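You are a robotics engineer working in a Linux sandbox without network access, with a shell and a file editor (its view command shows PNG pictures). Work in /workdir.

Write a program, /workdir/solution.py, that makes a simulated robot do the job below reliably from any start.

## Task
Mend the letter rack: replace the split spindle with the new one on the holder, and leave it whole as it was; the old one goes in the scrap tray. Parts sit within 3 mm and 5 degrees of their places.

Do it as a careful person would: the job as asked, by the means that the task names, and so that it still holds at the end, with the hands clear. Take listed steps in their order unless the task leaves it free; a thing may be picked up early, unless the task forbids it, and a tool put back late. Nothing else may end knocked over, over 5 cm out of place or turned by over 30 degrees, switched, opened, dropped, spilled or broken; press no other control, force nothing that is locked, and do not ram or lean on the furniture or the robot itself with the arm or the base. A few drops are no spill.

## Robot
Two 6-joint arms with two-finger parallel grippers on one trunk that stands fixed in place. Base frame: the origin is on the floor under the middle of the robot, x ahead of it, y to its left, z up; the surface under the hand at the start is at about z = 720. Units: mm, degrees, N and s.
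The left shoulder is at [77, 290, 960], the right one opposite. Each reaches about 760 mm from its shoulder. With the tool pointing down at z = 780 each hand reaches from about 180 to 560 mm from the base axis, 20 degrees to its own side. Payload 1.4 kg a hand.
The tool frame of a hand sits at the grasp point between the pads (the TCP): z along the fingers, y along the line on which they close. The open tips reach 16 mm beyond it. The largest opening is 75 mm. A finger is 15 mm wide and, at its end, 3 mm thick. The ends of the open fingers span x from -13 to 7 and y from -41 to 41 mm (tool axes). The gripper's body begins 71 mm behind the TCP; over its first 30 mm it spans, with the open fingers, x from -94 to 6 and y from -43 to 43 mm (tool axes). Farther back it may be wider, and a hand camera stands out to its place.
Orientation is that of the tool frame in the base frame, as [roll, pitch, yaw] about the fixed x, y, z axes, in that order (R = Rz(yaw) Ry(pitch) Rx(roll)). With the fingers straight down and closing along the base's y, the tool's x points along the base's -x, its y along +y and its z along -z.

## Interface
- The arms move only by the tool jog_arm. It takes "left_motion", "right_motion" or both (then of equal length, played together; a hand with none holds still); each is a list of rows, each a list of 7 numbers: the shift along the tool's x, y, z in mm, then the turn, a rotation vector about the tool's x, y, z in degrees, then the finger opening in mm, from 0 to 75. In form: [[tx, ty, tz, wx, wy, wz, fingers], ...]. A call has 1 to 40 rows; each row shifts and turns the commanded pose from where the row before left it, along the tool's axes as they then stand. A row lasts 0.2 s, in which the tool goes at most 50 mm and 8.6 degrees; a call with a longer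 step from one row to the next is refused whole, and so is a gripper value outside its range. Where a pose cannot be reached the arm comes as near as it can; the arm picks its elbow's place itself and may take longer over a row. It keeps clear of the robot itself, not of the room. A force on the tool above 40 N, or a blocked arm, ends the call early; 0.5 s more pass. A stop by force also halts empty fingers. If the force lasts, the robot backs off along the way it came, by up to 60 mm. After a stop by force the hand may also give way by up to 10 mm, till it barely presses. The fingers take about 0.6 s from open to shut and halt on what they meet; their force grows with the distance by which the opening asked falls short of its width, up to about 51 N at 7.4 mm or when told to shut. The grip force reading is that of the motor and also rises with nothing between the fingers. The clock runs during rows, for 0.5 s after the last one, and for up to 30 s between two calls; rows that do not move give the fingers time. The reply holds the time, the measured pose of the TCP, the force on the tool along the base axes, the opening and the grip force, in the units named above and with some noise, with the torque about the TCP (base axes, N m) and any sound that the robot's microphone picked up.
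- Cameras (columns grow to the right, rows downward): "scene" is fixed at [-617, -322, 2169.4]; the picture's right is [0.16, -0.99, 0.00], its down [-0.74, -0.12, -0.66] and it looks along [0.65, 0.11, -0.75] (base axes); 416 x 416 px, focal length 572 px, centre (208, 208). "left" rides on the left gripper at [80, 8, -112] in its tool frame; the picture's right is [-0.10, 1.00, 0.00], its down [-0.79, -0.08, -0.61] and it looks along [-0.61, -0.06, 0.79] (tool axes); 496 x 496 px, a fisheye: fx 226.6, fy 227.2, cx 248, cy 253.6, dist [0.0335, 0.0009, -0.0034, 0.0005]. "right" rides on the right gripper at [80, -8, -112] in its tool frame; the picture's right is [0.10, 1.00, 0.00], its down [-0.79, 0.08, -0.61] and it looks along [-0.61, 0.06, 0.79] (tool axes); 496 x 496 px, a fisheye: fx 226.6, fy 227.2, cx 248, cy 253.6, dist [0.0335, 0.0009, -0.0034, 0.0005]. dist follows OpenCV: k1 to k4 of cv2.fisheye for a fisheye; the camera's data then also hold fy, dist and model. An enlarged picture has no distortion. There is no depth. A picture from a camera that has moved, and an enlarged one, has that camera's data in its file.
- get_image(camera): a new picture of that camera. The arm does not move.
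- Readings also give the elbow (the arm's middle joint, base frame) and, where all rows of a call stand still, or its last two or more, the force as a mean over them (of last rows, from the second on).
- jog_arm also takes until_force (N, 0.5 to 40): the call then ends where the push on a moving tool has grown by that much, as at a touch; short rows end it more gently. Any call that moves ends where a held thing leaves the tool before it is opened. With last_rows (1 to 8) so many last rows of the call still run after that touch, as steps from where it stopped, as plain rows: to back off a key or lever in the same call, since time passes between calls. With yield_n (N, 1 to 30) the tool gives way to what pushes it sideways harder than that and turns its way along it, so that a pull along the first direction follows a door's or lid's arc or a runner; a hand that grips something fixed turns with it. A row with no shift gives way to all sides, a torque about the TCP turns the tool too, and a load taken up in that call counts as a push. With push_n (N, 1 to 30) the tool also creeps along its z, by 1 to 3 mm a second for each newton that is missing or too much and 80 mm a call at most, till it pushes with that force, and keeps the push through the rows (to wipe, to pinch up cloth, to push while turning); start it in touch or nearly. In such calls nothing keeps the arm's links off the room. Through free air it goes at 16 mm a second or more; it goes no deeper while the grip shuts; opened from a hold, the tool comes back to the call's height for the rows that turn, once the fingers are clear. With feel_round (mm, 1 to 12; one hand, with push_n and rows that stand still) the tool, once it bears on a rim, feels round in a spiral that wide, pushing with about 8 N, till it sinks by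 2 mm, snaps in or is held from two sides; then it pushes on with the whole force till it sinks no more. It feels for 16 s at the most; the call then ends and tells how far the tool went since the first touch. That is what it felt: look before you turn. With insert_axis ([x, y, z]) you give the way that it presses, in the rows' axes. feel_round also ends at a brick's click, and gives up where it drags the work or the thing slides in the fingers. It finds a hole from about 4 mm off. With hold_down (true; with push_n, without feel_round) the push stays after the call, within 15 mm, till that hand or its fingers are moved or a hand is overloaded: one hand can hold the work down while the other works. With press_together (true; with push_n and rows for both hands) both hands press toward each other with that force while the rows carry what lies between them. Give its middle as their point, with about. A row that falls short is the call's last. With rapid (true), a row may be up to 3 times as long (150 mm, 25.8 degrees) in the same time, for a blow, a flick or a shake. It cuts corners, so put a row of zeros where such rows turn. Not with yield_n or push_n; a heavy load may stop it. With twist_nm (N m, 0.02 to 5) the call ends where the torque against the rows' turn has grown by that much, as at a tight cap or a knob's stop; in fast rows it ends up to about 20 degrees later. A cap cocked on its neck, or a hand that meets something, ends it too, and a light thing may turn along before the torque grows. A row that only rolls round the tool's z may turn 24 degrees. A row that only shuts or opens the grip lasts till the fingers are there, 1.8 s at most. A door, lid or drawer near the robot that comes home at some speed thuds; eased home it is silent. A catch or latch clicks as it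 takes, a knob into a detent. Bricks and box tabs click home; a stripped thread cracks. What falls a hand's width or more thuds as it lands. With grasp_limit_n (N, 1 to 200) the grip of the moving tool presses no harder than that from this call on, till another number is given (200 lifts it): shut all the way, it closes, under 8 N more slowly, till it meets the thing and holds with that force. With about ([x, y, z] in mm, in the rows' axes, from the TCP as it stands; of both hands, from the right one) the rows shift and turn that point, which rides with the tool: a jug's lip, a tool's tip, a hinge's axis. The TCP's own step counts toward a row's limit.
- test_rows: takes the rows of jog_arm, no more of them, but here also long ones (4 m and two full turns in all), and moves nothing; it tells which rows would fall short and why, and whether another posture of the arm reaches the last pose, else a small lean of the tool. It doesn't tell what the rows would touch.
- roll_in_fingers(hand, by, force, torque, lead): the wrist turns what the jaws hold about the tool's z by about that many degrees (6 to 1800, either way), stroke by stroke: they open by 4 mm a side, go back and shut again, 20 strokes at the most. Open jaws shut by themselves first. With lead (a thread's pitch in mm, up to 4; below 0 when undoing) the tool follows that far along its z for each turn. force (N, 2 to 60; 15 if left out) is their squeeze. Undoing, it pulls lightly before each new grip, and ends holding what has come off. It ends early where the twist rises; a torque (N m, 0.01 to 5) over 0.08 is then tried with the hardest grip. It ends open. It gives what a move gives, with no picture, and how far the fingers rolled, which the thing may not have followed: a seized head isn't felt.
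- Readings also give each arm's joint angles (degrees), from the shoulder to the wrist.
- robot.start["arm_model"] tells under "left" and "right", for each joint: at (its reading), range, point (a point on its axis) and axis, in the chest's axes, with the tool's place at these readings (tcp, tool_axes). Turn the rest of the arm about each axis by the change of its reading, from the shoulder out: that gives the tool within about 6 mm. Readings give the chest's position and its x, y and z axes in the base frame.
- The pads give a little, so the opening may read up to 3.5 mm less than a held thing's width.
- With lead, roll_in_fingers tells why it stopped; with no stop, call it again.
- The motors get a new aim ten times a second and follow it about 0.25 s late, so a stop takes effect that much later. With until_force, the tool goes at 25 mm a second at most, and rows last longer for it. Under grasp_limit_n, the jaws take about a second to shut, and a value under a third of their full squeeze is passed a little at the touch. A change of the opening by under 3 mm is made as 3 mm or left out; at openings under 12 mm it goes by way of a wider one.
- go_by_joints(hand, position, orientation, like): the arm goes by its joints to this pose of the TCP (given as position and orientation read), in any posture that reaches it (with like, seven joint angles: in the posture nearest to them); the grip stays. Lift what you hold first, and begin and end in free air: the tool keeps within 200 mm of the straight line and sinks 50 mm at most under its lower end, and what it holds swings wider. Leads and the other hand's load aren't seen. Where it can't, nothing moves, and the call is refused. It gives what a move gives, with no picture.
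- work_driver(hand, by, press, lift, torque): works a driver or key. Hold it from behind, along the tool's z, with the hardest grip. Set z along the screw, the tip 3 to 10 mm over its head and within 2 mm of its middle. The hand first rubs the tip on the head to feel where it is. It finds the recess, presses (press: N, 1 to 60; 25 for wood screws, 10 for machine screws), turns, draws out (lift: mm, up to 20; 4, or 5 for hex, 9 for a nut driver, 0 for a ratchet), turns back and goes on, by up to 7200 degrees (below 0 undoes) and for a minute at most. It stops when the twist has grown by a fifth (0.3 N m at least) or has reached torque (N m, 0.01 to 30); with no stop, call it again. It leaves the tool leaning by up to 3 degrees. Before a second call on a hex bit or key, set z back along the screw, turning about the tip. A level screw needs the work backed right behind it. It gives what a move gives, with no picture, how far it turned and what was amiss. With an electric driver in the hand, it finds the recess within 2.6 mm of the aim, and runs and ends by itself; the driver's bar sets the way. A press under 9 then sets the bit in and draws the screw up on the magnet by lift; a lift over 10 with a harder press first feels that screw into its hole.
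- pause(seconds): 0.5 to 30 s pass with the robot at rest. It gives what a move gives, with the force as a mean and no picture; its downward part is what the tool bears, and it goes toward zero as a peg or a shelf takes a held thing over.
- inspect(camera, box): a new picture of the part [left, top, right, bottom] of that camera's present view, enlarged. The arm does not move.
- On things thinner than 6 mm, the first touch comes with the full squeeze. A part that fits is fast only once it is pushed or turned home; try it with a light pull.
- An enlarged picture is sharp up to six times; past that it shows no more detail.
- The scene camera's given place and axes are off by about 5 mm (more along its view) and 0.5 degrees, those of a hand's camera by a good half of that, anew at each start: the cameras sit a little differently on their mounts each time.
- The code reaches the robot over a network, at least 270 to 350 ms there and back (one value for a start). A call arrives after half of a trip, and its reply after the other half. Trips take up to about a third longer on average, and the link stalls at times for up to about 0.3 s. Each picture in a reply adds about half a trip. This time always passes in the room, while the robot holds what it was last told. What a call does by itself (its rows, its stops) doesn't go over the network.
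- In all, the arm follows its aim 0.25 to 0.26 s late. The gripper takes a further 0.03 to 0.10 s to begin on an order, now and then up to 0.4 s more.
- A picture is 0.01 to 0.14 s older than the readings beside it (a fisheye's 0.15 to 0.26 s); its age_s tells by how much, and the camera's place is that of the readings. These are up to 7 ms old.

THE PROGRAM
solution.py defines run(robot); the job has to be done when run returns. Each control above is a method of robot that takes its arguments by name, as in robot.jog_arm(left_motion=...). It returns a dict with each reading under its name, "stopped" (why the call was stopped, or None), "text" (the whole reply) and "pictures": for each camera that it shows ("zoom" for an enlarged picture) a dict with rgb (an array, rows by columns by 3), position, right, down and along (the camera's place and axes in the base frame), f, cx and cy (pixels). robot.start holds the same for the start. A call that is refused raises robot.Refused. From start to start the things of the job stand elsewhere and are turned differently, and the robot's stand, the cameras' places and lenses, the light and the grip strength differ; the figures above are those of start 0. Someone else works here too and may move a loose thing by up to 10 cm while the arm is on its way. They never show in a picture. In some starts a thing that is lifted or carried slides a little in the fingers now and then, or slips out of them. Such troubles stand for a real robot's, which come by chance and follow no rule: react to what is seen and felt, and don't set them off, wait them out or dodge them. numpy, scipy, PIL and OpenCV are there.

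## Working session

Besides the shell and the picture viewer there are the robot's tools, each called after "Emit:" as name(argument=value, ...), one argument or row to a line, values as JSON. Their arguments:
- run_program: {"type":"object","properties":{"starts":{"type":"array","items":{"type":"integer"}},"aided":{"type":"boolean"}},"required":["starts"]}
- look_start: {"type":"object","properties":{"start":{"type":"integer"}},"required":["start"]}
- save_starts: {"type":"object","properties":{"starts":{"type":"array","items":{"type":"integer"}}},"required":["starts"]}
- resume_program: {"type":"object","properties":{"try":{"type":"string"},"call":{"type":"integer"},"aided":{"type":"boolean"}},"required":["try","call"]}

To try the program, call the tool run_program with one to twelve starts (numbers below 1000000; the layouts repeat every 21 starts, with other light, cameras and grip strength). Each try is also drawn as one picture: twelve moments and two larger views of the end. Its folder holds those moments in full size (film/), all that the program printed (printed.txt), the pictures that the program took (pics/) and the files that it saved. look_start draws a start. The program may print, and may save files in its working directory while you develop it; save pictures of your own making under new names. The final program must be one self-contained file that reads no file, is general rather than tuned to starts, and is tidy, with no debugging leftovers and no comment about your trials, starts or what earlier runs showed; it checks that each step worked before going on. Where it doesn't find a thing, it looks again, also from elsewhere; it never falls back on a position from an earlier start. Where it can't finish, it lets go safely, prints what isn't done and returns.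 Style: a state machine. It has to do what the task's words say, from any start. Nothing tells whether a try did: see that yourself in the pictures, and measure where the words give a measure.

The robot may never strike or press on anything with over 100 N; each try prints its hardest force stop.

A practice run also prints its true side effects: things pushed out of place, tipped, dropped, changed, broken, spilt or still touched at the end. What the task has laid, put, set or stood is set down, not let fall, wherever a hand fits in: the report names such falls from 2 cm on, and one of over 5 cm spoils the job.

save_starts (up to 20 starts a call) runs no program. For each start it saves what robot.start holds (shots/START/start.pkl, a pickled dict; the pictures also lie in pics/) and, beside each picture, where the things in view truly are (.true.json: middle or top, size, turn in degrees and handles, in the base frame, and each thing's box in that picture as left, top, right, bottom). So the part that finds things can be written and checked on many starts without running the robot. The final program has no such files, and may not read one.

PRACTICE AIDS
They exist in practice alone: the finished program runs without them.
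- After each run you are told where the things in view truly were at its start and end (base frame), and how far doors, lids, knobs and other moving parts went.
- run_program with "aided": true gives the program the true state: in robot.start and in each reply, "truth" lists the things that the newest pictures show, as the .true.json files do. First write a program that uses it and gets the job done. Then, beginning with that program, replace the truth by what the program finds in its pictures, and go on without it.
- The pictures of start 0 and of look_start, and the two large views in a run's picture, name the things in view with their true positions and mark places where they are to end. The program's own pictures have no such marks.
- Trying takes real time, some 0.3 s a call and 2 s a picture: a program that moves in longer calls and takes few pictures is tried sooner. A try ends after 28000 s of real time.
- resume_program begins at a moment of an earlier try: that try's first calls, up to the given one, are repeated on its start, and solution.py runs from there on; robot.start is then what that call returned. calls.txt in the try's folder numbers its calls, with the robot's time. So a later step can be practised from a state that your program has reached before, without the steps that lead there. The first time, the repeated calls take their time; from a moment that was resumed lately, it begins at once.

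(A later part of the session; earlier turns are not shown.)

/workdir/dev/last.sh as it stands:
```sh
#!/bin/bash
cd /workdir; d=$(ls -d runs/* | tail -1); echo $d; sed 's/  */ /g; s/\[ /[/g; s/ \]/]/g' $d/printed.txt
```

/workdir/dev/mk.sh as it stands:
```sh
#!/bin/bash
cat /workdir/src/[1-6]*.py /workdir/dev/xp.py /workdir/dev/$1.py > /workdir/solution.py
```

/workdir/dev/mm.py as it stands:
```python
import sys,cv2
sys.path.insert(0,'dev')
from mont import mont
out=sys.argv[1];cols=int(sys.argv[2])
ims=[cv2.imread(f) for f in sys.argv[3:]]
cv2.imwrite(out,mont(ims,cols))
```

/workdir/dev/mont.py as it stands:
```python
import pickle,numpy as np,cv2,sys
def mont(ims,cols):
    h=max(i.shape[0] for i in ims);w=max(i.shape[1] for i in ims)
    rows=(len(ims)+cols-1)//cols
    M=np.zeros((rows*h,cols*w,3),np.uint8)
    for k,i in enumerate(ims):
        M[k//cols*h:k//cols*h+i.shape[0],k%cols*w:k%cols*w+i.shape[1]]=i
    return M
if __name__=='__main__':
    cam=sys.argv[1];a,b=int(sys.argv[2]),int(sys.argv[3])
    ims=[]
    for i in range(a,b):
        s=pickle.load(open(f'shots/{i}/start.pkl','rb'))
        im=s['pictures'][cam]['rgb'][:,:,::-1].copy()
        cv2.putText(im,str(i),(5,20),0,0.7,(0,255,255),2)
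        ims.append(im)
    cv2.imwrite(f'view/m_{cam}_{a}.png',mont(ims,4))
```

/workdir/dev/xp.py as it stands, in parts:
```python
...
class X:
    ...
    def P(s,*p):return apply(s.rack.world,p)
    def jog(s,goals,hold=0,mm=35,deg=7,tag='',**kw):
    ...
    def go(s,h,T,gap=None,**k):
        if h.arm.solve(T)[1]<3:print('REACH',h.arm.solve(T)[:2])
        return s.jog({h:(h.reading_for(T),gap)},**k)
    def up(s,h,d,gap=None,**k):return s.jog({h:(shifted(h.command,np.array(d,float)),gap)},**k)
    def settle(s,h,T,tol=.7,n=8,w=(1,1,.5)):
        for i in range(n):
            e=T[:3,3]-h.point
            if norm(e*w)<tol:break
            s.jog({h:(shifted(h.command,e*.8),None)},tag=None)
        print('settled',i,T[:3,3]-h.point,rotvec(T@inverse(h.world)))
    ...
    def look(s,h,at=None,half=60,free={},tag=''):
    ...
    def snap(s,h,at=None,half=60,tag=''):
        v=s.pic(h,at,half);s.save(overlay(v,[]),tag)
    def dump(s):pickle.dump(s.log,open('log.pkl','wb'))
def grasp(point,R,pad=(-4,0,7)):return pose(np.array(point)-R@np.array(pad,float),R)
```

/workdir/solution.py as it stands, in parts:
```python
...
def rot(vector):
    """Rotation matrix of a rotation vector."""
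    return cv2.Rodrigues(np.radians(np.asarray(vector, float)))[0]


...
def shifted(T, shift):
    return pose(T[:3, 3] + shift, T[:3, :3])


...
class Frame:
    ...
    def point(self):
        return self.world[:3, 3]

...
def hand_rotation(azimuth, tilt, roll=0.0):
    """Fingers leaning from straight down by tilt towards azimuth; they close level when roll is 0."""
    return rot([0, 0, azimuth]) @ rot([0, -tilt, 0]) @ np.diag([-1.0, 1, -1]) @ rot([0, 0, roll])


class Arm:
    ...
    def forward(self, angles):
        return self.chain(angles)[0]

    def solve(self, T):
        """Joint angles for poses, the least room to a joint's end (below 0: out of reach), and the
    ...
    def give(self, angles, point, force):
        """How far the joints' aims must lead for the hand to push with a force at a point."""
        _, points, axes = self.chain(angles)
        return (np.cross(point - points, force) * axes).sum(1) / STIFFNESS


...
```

View /workdir/view/a.png

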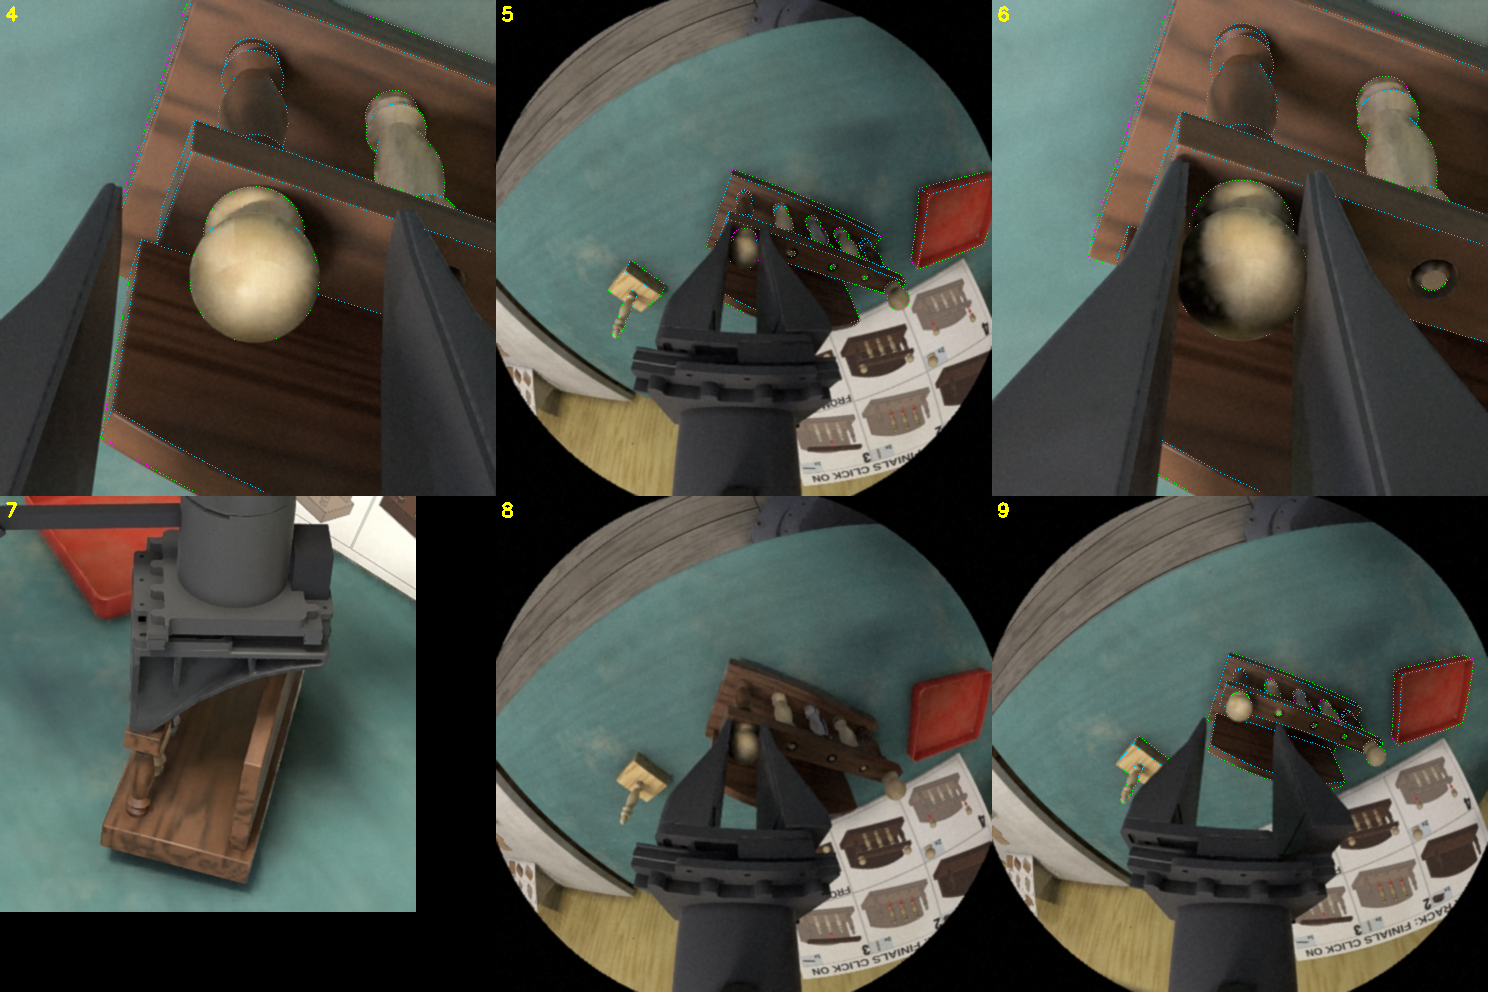

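```bash
cd /workdir
cat >> dev/xp.py <<'E'
def lean_rot(az,toward,tilt):
    "level heading az, fingers leaning by tilt towards heading toward"
    return rot([0,0,toward])@rot([0,-tilt,0])@rot([0,0,-toward])@hand_rotation(az,0)
def push(x,h,q,point,F,gap=None,**k):
    "q: read joint angles at contact"
    return x.jog({h:(h.arm.forward(q+h.arm.give(q+h.errors,point,np.array(F,float))),gap)},**k)
E
cat > dev/e5.py <<'E'
def run(robot):
    x=X(robot);R,L=x.R,x.L
    A=lambda z=0:grasp(x.P(22,0,90+z),lean_rot(0,-85,30),(1,0,16))
    G=lambda z=0:grasp(x.P(74,0,105.6+z),lean_rot(10,95,8))
    x.go(R,shifted(G(70),[0,-80,0]),40)
    x.go(L,A(60),0);x.look(L)
    x.go(L,A(12));x.look(L,x.P(22,0,90));x.settle(L,A(6))
    x.go(R,shifted(G(50),[0,-20,0]),40);x.look(R)
    x.go(R,G(0),mm=15);x.look(R,x.P(74,0,100));x.settle(R,G(0))
    x.go(L,A(-4),mm=5,hold=2,tag='touch');qL=L.arm.solve(L.read)[0]
    for F in (10,20,28):push(x,L,qL,x.P(22,0,90),[0,0,-F],hold=2,mm=8,deg=2,tag='press%d'%F)
    x.look(L,x.P(22,0,90))
    x.look(R,x.P(74,0,100));x.settle(R,G(0))
    x.up(R,[0,0,0],0,hold=3,tag='shut');qR=R.arm.solve(R.read)[0];z0=R.point[2]
    x.snap(None,x.P(0,20,90),80)
    for F in range(4,36,2):
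        r=push(x,R,qR,x.P(74,0,105),[0,0,F],hold=2,mm=8,deg=2,tag='pull%d'%F)
        if R.point[2]>z0+14 or r['stopped']:break
    x.snap(None,x.P(0,20,90),80);x.snap(R);x.snap(L,x.P(74,0,110),70)
    x.go(L,A(10),mm=8,deg=2)
    x.dump()
E
dev/mk.sh e5
```

```text
(no output)
```

Emit:
run_program(
  starts=[13],
  aided=true,
)

```text
start 13: the program ran to its end; ended at 51 s after 38 calls; force stops 0; side effects: lr finial2 is still touched; picture: runs/009_start13/film.png
truly, at the start (base frame, mm): letter rack middle [455.0, 9.0, 772.0], turned -85.0 degrees; spindle middle [424.0, 43.0, 768.0], turned -85.0 degrees; spindle middle [622.0, -148.0, 772.0], turned -22.0 degrees; spindle middle [430.0, -30.0, 768.0], turned -85.0 degrees; top rail middle [427.0, 6.0, 804.0], turned -85.0 degrees; ball finial middle [421.0, 80.0, 823.0], turned -85.0 degrees; ball finial middle [434.0, -67.0, 823.0], turned -85.0 degrees; split spindle middle [427.0, 6.0, 768.0], turned -85.0 degrees; tray top [318.0, 205.0, 724.0], turned -45.0 degrees; scrap tray middle [318.0, 205.0, 731.0], turned -45.0 degrees; letter rack leaflet middle [581.0, 289.0, 853.0], turned -29.0 degrees; holder middle [622.0, -148.0, 731.0], turned -22.0 degrees
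truly, at the end (base frame, mm): letter rack middle [455.0, 9.0, 772.0], turned -85.0 degrees; spindle middle [424.0, 44.0, 768.0], turned -85.0 degrees; spindle middle [622.0, -148.0, 772.0], turned -22.0 degrees; spindle middle [430.0, -30.0, 768.0], turned -85.0 degrees; top rail middle [427.0, 6.0, 804.0], turned -85.0 degrees; ball finial middle [421.0, 80.0, 823.0], turned -85.0 degrees; ball finial middle [439.0, -59.0, 848.0], turned -85.0 degrees; split spindle middle [427.0, 6.0, 768.0], turned -85.0 degrees; tray top [318.0, 205.0, 724.0], turned -45.0 degrees; holder middle [622.0, -148.0, 731.0], turned -22.0 degrees; scrap tray middle [318.0, 205.0, 731.0], turned -45.0 degrees; letter rack leaflet middle [581.0, 289.0, 853.0], turned -29.0 degrees
-1.1 -0.5] gap 39.9 0.0 
 l t4 at [ 13.1  -1.3 164.2] lag [-2.4  0.5  0.3] 0.5 F [-2.  -0.2  0.7] gap 0.0 39.4 
look  l [-0.5 -0.2 -2.2] [ 0.9 -0.2 -0.   0.5  3.2  2.4] rack [427.    6.1] -85.0 rack 1.0 rail 0.8 sp-1 0.8 sp0 0.8 sp1 0.7 fin-1 0.9 fin1 0.7 holder 1.0 new 0.8 tray 0.8
 l t6 at [ 16.3   2.5 118.1] lag [ 1.6 -2.3  2.1] 0.5 F [-1.7  0.4  0.7] gap 0.0 39.4 
look  l [-0.5  0.  -0.7] [ 0.9 -0.2  0.1  0.4  3.4  2.3] rack [426.7   5.8] -85.1 rack 0.7 rail 0.9 sp-1 0.9 sp0 0.9 sp1 0.8 fin-1 1.0 fin1 0.9 holder 0.9 new 0.0 tray 0.0
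settled 7 [ 1.2 -0.5  1.9] [-0.5  0.1  0.1]
 r t18 at [ 96.7  -7.8 162.3] lag [-1.9 -1.8 -0.2] 0.2 F [-2.4 -1.4 -0.7] gap 39.9 0.1 
look  r [-0.5 -6.   1.7] [-1.4  0.3 -0.5  1.3 -2.5 -2.5] rack [426.7   5.6] -85.1 rack 0.9 rail 0.9 sp-1 0.9 sp0 0.7 sp1 1.0 fin-1 0.8 fin1 1.0 holder 0.6 new 0.0 tray 0.9
 r t20 at [ 75.8  -3.1 115.3] lag [ 1.  -0.5  2.8] 0.3 F [ 4.   2.  -0.6] gap 39.9 0.0 
look  r [-0.3 -1.8 -1.7] [-1.6  0.6 -0.6  1.5 -2.5 -2.5] rack [426.4   5. ] -85.3 rack 0.6 rail 0.9 sp-1 0.9 sp0 0.9 sp1 1.0 fin-1 0.9 fin1 1.0 holder 0.8 new 0.0 tray 0.9
settled 1 [-0.1  0.4  1.1] [-0.  -0.3 -0. ]
touch l t25 at [ 14.3   2.1 106.8] lag [ 1.1 -0.3  6.8] 0.6 F [-1.2 -0.1  1.8] gap 0.0 39.7 
press10 l t27 at [ 12.1   2.3 104.2] lag [ 15.9 -22.5  39.8] 8.0 F [ 2.  -0.3 10.3] gap 0.0 39.5 
press20 l t30 at [ 11.2   1.3 101.7] lag [ 34.6 -49.   74.7] 16.4 F [ 0.5 -0.5 19.1] gap 0.0 39.1 
press28 l t32 at [ 9.6 -2.2 98.4] lag [ 49.1 -71.3  97.2] 22.6 F [-0.1 -1.  26.1] gap 0.0 39.3 
look  l [ 0.8 -2.9  1.3] [ 1.2 -0.2 -0.  -0.1  3.2  2.3] rack [426.6   5.3] -86.6 rack 0.4 rail 0.5 sp-1 0.2 sp0 0.2 sp1 0.2 fin-1 0.5 fin1 0.0 holder 0.2 new 0.0 tray 0.0
look  r [0.5 0.1 1.1] [-1.7  0.6 -0.8  1.7 -2.5 -2.6] rack [427.    5.1] -85.3 rack 0.7 rail 0.9 sp-1 0.8 sp0 0.9 sp1 0.9 fin-1 0.9 fin1 1.0 holder 0.9 new 0.0 tray 0.9
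settled 0 [0.3 0.3 0.1] [-0.  -0.3 -0.1]
shut r t38 at [ 76.   -4.7 110.5] lag [ 0.3 -0.9 -0.6] 0.4 F [ 1.7 -0.1  0.2] gap 19.8 50.7 
pull4 r t40 at [ 76.1  -5.  111.2] lag [ -2.1  -4.  -11.2] 1.5 F [-0.4 -0.2 -3.3] gap 19.8 50.6 
pull6 r t42 at [ 75.8  -5.2 111.6] lag [ -3.1  -5.6 -16.7] 2.3 F [-0.4 -0.4 -5.4] gap 19.8 51.0 
pull8 r t43 at [ 75.8  -5.1 111.9] lag [ -3.8  -7.4 -22.4] 3.0 F [-0.4 -0.5 -7. ] gap 19.8 51.0 
pull10 r t45 at [ 69.1   1.7 135.2] lag [ 1.6 -1.6 -5.1] 0.8 F [ 0.8  1.  -0.4] gap 19.8 51.2 ['heard: pop']
 l t51 at [ 13.5   0.1 113.4] lag [-1.   0.2 -0.5] 0.2 F [ 3.2 -1.3 -0.5] gap 0.0 38.8
```

```bash
cd /workdir; dev/last.sh | cut -c1-250| head -22; d=$(ls -d runs/* | tail -1); f=($(ls $d/o*.png)); python3 dev/mm.py view/a.png 3 ${f[@]: -6}
```

```text
runs/009_start13
 r t2 at [156.8 -10.9 181.9] lag [0.3 -2. -0.6] 0.2 F [-4.5 -1.1 -0.5] gap 39.9 0.0 
 l t4 at [13.1 -1.3 164.2] lag [-2.4 0.5 0.3] 0.5 F [-2. -0.2 0.7] gap 0.0 39.4 
look l [-0.5 -0.2 -2.2] [0.9 -0.2 -0. 0.5 3.2 2.4] rack [427. 6.1] -85.0 rack 1.0 rail 0.8 sp-1 0.8 sp0 0.8 sp1 0.7 fin-1 0.9 fin1 0.7 holder 1.0 new 0.8 tray 0.8
 l t6 at [16.3 2.5 118.1] lag [1.6 -2.3 2.1] 0.5 F [-1.7 0.4 0.7] gap 0.0 39.4 
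look l [-0.5 0. -0.7] [0.9 -0.2 0.1 0.4 3.4 2.3] rack [426.7 5.8] -85.1 rack 0.7 rail 0.9 sp-1 0.9 sp0 0.9 sp1 0.8 fin-1 1.0 fin1 0.9 holder 0.9 new 0.0 tray 0.0
settled 7 [1.2 -0.5 1.9] [-0.5 0.1 0.1]
 r t18 at [96.7 -7.8 162.3] lag [-1.9 -1.8 -0.2] 0.2 F [-2.4 -1.4 -0.7] gap 39.9 0.1 
look r [-0.5 -6. 1.7] [-1.4 0.3 -0.5 1.3 -2.5 -2.5] rack [426.7 5.6] -85.1 rack 0.9 rail 0.9 sp-1 0.9 sp0 0.7 sp1 1.0 fin-1 0.8 fin1 1.0 holder 0.6 new 0.0 tray 0.9
 r t20 at [75.8 -3.1 115.3] lag [1. -0.5 2.8] 0.3 F [4. 2. -0.6] gap 39.9 0.0 
look r [-0.3 -1.8 -1.7] [-1.6 0.6 -0.6 1.5 -2.5 -2.5] rack [426.4 5.] -85.3 rack 0.6 rail 0.9 sp-1 0.9 sp0 0.9 sp1 1.0 fin-1 0.9 fin1 1.0 holder 0.8 new 0.0 tray 0.9
settled 1 [-0.1 0.4 1.1] [-0. -0.3 -0.]
touch l t25 at [14.3 2.1 106.8] lag [1.1 -0.3 6.8] 0.6 F [-1.2 -0.1 1.8] gap 0.0 39.7 
press10 l t27 at [12.1 2.3 104.2] lag [15.9 -22.5 39.8] 8.0 F [2. -0.3 10.3] gap 0.0 39.5 
press20 l t30 at [11.2 1.3 101.7] lag [34.6 -49. 74.7] 16.4 F [0.5 -0.5 19.1] gap 0.0 39.1 
press28 l t32 at [9.6 -2.2 98.4] lag [49.1 -71.3 97.2] 22.6 F [-0.1 -1. 26.1] gap 0.0 39.3 
look l [0.8 -2.9 1.3] [1.2 -0.2 -0. -0.1 3.2 2.3] rack [426.6 5.3] -86.6 rack 0.4 rail 0.5 sp-1 0.2 sp0 0.2 sp1 0.2 fin-1 0.5 fin1 0.0 holder 0.2 new 0.0 tray 0.0
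look r [0.5 0.1 1.1] [-1.7 0.6 -0.8 1.7 -2.5 -2.6] rack [427. 5.1] -85.3 rack 0.7 rail 0.9 sp-1 0.8 sp0 0.9 sp1 0.9 fin-1 0.9 fin1 1.0 holder 0.9 new 0.0 tray 0.9
settled 0 [0.3 0.3 0.1] [-0. -0.3 -0.1]
shut r t38 at [76. -4.7 110.5] lag [0.3 -0.9 -0.6] 0.4 F [1.7 -0.1 0.2] gap 19.8 50.7 
pull4 r t40 at [76.1 -5. 111.2] lag [-2.1 -4. -11.2] 1.5 F [-0.4 -0.2 -3.3] gap 19.8 50.6 
pull6 r t42 at [75.8 -5.2 111.6] lag [-3.1 -5.6 -16.7] 2.3 F [-0.4 -0.4 -5.4] gap 19.8 51.0 
```

View /workdir/view/a.png

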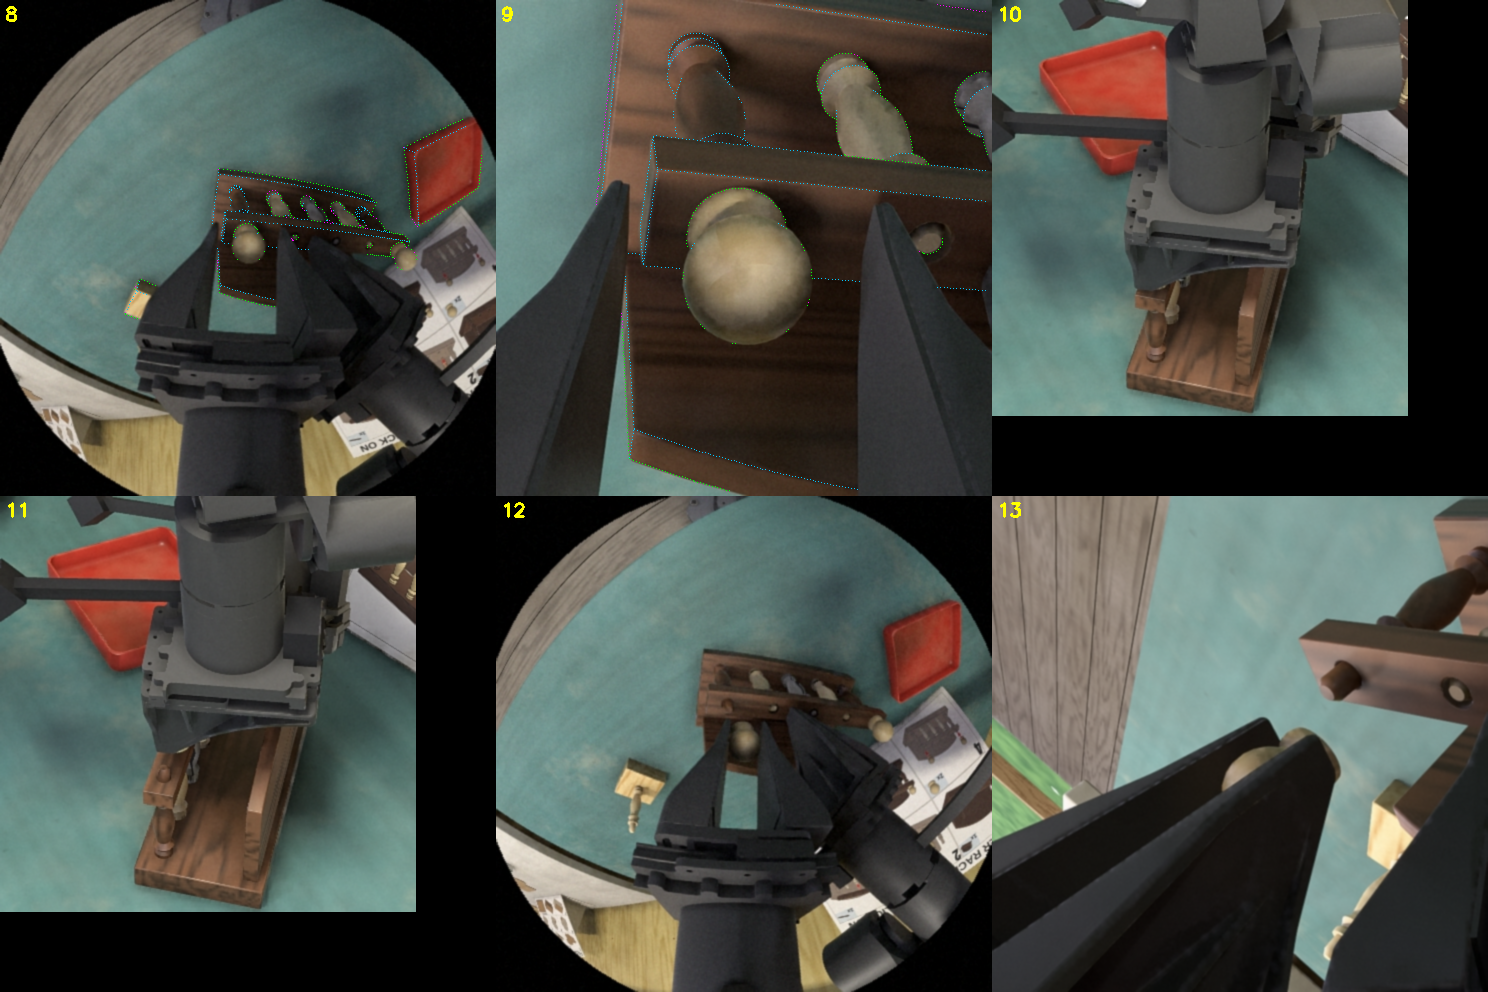

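```bash
cd /workdir && ls && wc -l src/* dev/* && cat src/10_geom.py src/20_solids.py src/30_models.py
```

```text
dev
pics
runs
shots
solution.py
src
start0
view
   98 src/10_geom.py
  117 src/20_solids.py
   57 src/30_models.py
  229 src/40_vision.py
   80 src/50_kinematics.py
   53 src/60_hand.py
   82 dev/base0.py
   18 dev/colstat.py
   24 dev/e1.py
   31 dev/e2.py
   35 dev/e3.py
   16 dev/e4.py
   21 dev/e5.py
   16 dev/f1.py
   38 dev/f2.py
   38 dev/f3.py
   19 dev/f4.py
   17 dev/kin0.py
    2 dev/last.sh
   37 dev/lib.py
    2 dev/mk.sh
    6 dev/mm.py
   17 dev/mont.py
   51 dev/shapefit.py
    7 dev/t_ik.py
   11 dev/tab.py
   89 dev/xp.py
 1211 total
import itertools

import cv2
import numpy as np
from scipy.spatial import ConvexHull
from scipy.spatial.transform import Rotation

# ----------------------------------------------------------------------------
# Poses: 4 x 4 matrices, millimetres and degrees
# ----------------------------------------------------------------------------

UP = np.array([0.0, 0.0, 1.0])


def rot(vector):
    """Rotation matrix of a rotation vector."""
    return cv2.Rodrigues(np.radians(np.asarray(vector, float)))[0]


def rotvec(matrix):
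    return np.degrees(Rotation.from_matrix(matrix[..., :3, :3]).as_rotvec())


def pose(point=(0, 0, 0), rotation=None):
    T = np.eye(4)
    T[:3, 3] = point
    if rotation is not None:
        T[:3, :3] = rotation
    return T


def flat_pose(point, yaw):
    return pose(point, rot([0, 0, yaw]))


def inverse(T):
    return pose(-T[:3, :3].T @ T[:3, 3], T[:3, :3].T)


def apply(T, points):
    return np.asarray(points, float) @ T[:3, :3].T + T[:3, 3]


def shifted(T, shift):
    return pose(T[:3, 3] + shift, T[:3, :3])


def norm(vectors):
    return np.linalg.norm(vectors, axis=-1)


def unit(vectors):
    return vectors / np.maximum(norm(vectors)[..., None], 1e-9)


def heading(vector):
    return float(np.degrees(np.arctan2(vector[1], vector[0])))


def lean(T):
    """Angle between a pose's z axis and the vertical."""
    return float(np.degrees(np.arccos(np.clip(T[2, 2], -1, 1))))


def turn_onto(a, b):
    """The smallest rotation that takes direction a to direction b."""
    axis = np.cross(a, b)
    return rot(unit(axis) * np.degrees(np.arctan2(norm(axis), a @ b)))


class Frame:
    """A pose that may ride on another one."""

    def __init__(self, local=None, parent=None):
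        self.local = np.eye(4) if local is None else local
        self.parent = parent

    @property
    def world(self):
        return self.local if self.parent is None else self.parent.world @ self.local

    @property
    def point(self):
        return self.world[:3, 3]

    def state(self):
        return self.local

    def adjust(self, state, change):
        """Sets the frame to an earlier state, changed along and about its own axes."""
        self.local = state @ pose(change[:3], rot(change[3:]))

    def ride_on(self, parent):
        world = self.world
        self.parent = parent
        self.local = world if parent is None else inverse(parent.world) @ world


# ----------------------------------------------------------------------------
# Solids, for seeing and for keeping clear
# ----------------------------------------------------------------------------

TABLE, DARK, PALE, GREY, RED, PAPER, WALL = range(7)


class Block:
    """The convex hull of some corners."""

    def __init__(self, corners, colour):
        corners = np.asarray(corners, float)
        hull = ConvexHull(corners)
        self.colour = colour
        self.planes = np.unique(hull.equations.round(6), axis=0)
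        edges = []
        for i, neighbours in enumerate(hull.neighbors):
            for j in neighbours[neighbours > i]:
                if hull.equations[i, :3] @ hull.equations[j, :3] < 0.9999:
                    ends = corners[np.intersect1d(hull.simplices[i], hull.simplices[j])]
                    edges.append((ends, hull.equations[[i, j]]))
        self.edges = np.array([ends for ends, _ in edges])
        self.sides = np.array([sides for _, sides in edges])

    @classmethod
    def box(cls, xs, ys, zs, colour):
        return cls(list(itertools.product(xs, ys, zs)), colour)

    def hit(self, eye, rays):
        """Distance along each ray to the surface, infinite for a miss."""
        rate = rays @ self.planes[:, :3].T
        reach = -(self.planes[:, :3] @ eye + self.planes[:, 3]) / np.where(rate == 0, 1e-12, rate)
        enter = np.where(rate < 0, reach, -np.inf).max(1)
        leave = np.where(rate >= 0, reach, np.inf).min(1)
        return np.where((enter < leave) & (enter > 0), enter, np.inf)

    def outline(self, eye):
        """Line pieces that may show as edges from the eye."""
        facing = self.sides[..., :3] @ eye + self.sides[..., 3] > 0
        sharp = (self.sides[:, 0, :3] * self.sides[:, 1, :3]).sum(1) < 0.5
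        return self.edges[facing.any(1) & (sharp | ~facing.all(1))]

    def distance(self, points):
        return (points @ self.planes[:, :3].T + self.planes[:, 3]).max(-1)


class Turned:
    """A solid of revolution about z, from (height, radius) pairs, moved along x."""

    def __init__(self, profile, colour, x=0.0):
        self.z, self.r = np.array(profile, float).T
        self.colour = colour
        self.origin = np.array([x, 0.0, 0.0])
        rising = np.diff(self.z) > 0
        self.cones = np.array([self.z[:-1], self.z[1:], self.r[:-1], self.r[1:]])[:, rising]
        self.hull = np.array([[self.z[0]], [self.z[-1]], [self.r.max()], [self.r.max()]])
        slope = np.r_[np.pi / 2, np.arctan2(np.diff(self.r), np.diff(self.z)), -np.pi / 2]
        corner = np.diff(slope) < -0.4
        turn = np.radians(np.arange(0, 361, 15))
        rims = np.stack([np.outer(self.r[corner], np.cos(turn)), np.outer(self.r[corner], np.sin(turn)),
                         np.outer(self.z[corner], np.ones_like(turn))], -1)
        self.rims = np.stack([rims[:, :-1], rims[:, 1:]], 2).reshape(-1, 2, 3)

    @staticmethod
    def _hit_cones(cones, eye, rays):
        z0, z1, r0, r1 = cones
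        rise = np.where(rays[:, 2:] == 0, 1e-12, rays[:, 2:])
        low, high = np.sort([(z0 - eye[2]) / rise, (z1 - eye[2]) / rise], axis=0)
        slope = (r1 - r0) / (z1 - z0)
        radius = r0 + slope * (eye[2] - z0)
        a = (rays[:, :2] ** 2).sum(1)[:, None] - (slope * rise) ** 2
        b = (rays[:, :2] @ eye[:2])[:, None] - radius * slope * rise
        c = eye[:2] @ eye[:2] - radius ** 2
        square = b * b - a * c
        side = c / (np.sqrt(np.maximum(square, 0)) - b + 1e-12)
        t = np.where((square > 0) & (side >= low) & (side <= high), side, np.inf)
        t = np.where((a * low + 2 * b) * low + c <= 0, low, t)
        return np.where(t > 0, t, np.inf).min(1)

    def hit(self, eye, rays):
        eye = eye - self.origin
        t = self._hit_cones(self.hull, eye, rays)
        near = np.isfinite(t)
        t[near] = self._hit_cones(self.cones, eye, rays[near])
        return t

    def outline(self, eye):
        eye = eye - self.origin
        z0, z1, r0, r1 = self.cones
        cosine = (r0 + (r1 - r0) / (z1 - z0) * (eye[2] - z0)) / max(norm(eye[:2]), 1e-6)
        pieces = [self.rims]
        for sign in (1, -1):
            turn = np.arctan2(eye[1], eye[0]) + sign * np.arccos(np.clip(cosine, -1, 1))
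            ends = [np.stack([r * np.cos(turn), r * np.sin(turn), z], 1) for z, r in ((z0, r0), (z1, r1))]
            pieces.append(np.stack(ends, 1)[np.abs(cosine) < 1])
        return np.concatenate(pieces) + self.origin

    def distance(self, points):
        points = points - self.origin
        out = norm(points[..., :2]) - np.interp(points[..., 2], self.z, self.r)
        over = np.maximum(self.z[0] - points[..., 2], points[..., 2] - self.z[-1])
        return np.where((out > 0) & (over > 0), np.hypot(out, over), np.maximum(out, over))


class Body(Frame):
    """A rigid thing made of solids."""

    def __init__(self, name, solids, local=None, parent=None):
        super().__init__(local, parent)
        self.name = name
        self.solids = solids

    def distance(self, points):
        points = apply(inverse(self.world), points)
        return np.min([solid.distance(points) for solid in self.solids], axis=0)


# ----------------------------------------------------------------------------
# The things of the job. The rack's origin is on the table under its middle
# spindle, with x along the rail and y towards the back board.
# ----------------------------------------------------------------------------

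TABLE_Z = 720.0
PITCH = 37.0
POST_X = 74.0
SPINDLE_FOOT = 6.0
RAIL_FOOT = 78.0
FINIAL_FOOT = 90.5
HOLDER_FOOT = 10.0
BALL_Z, BALL_R = 15.1, 10.5

HALF_SPINDLE = [(0, 2.4), (3, 4), (12, 4), (12, 6.5), (15, 6.5), (17, 4.6), (21, 7.2), (25, 4.6), (38, 7.25)]
SPINDLE = HALF_SPINDLE + [(42, 7.5)] + [(84 - z, r) for z, r in HALF_SPINDLE[::-1]]
POST = [(z + SPINDLE_FOOT, r) for z, r in SPINDLE[3:-2]] + [(101, 4), (104, 2.4)]
FINIAL = [(0, 8.2), (2.4, 8.8), (6.3, 6.7)] + [
    (BALL_Z + BALL_R * np.sin(a), BALL_R * np.cos(a)) for a in np.radians(np.linspace(-45, 90, 10))]


def rack_solids():
    board = [(x, 103.5 - 19.6 * (x / 84.8) ** 2) for x in np.linspace(-84.8, 84.8, 13)]
    board += [(-84.8, 17.6), (84.8, 17.6)]
    return [Block.box((-92.4, 92.4), (-15.5, 72), (0, 17.6), DARK),
            Block([(x, y, z) for x, z in board for y in (57.7, 67.2)], DARK),
            Turned(POST, DARK, -POST_X), Turned(POST, DARK, POST_X)]


def rail_solids():
    return [Block.box((-88.9, 88.9), (-9.85, 9.85), (0.1, 11.85), DARK)]


def holder_solids():
    return [Block.box((-29.75, 29.75), (-29.75, 29.75), (0, 21.8), PALE)]


def tray_solids():
    rings = [itertools.product((-x, x), (-y, y), [z]) for x, y, z in ((73, 58, 0), (75, 59.7, 21))]
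    return [Block([*rings[0], *rings[1]], RED)]


# A finger's sections: z, the x of its back, and the y of its inner and outer face.
FINGER = [(16, -4.8, 0, 2.8), (3, -17, 0, 5.1), (-5, -24.2, 0.5, 6.4), (-15, -33.3, 1.3, 9.2), (-54, -71, 4, 26.2)]


def finger_solids(side):
    rings = [[(x, side * y, z) for x in (6.4, back) for y in faces] for z, back, *faces in FINGER]
    return [Block(a + b, GREY) for a, b in zip(rings, rings[1:])]


def palm_solids():
    """The gripper behind its fingers: carriage and motor."""
    return [Block.box((-92, 6.4), (-45, 45), (-82, -53), GREY),
            Block.box((-76, -14), (-30, 30), (-200, -82), GREY)]
```

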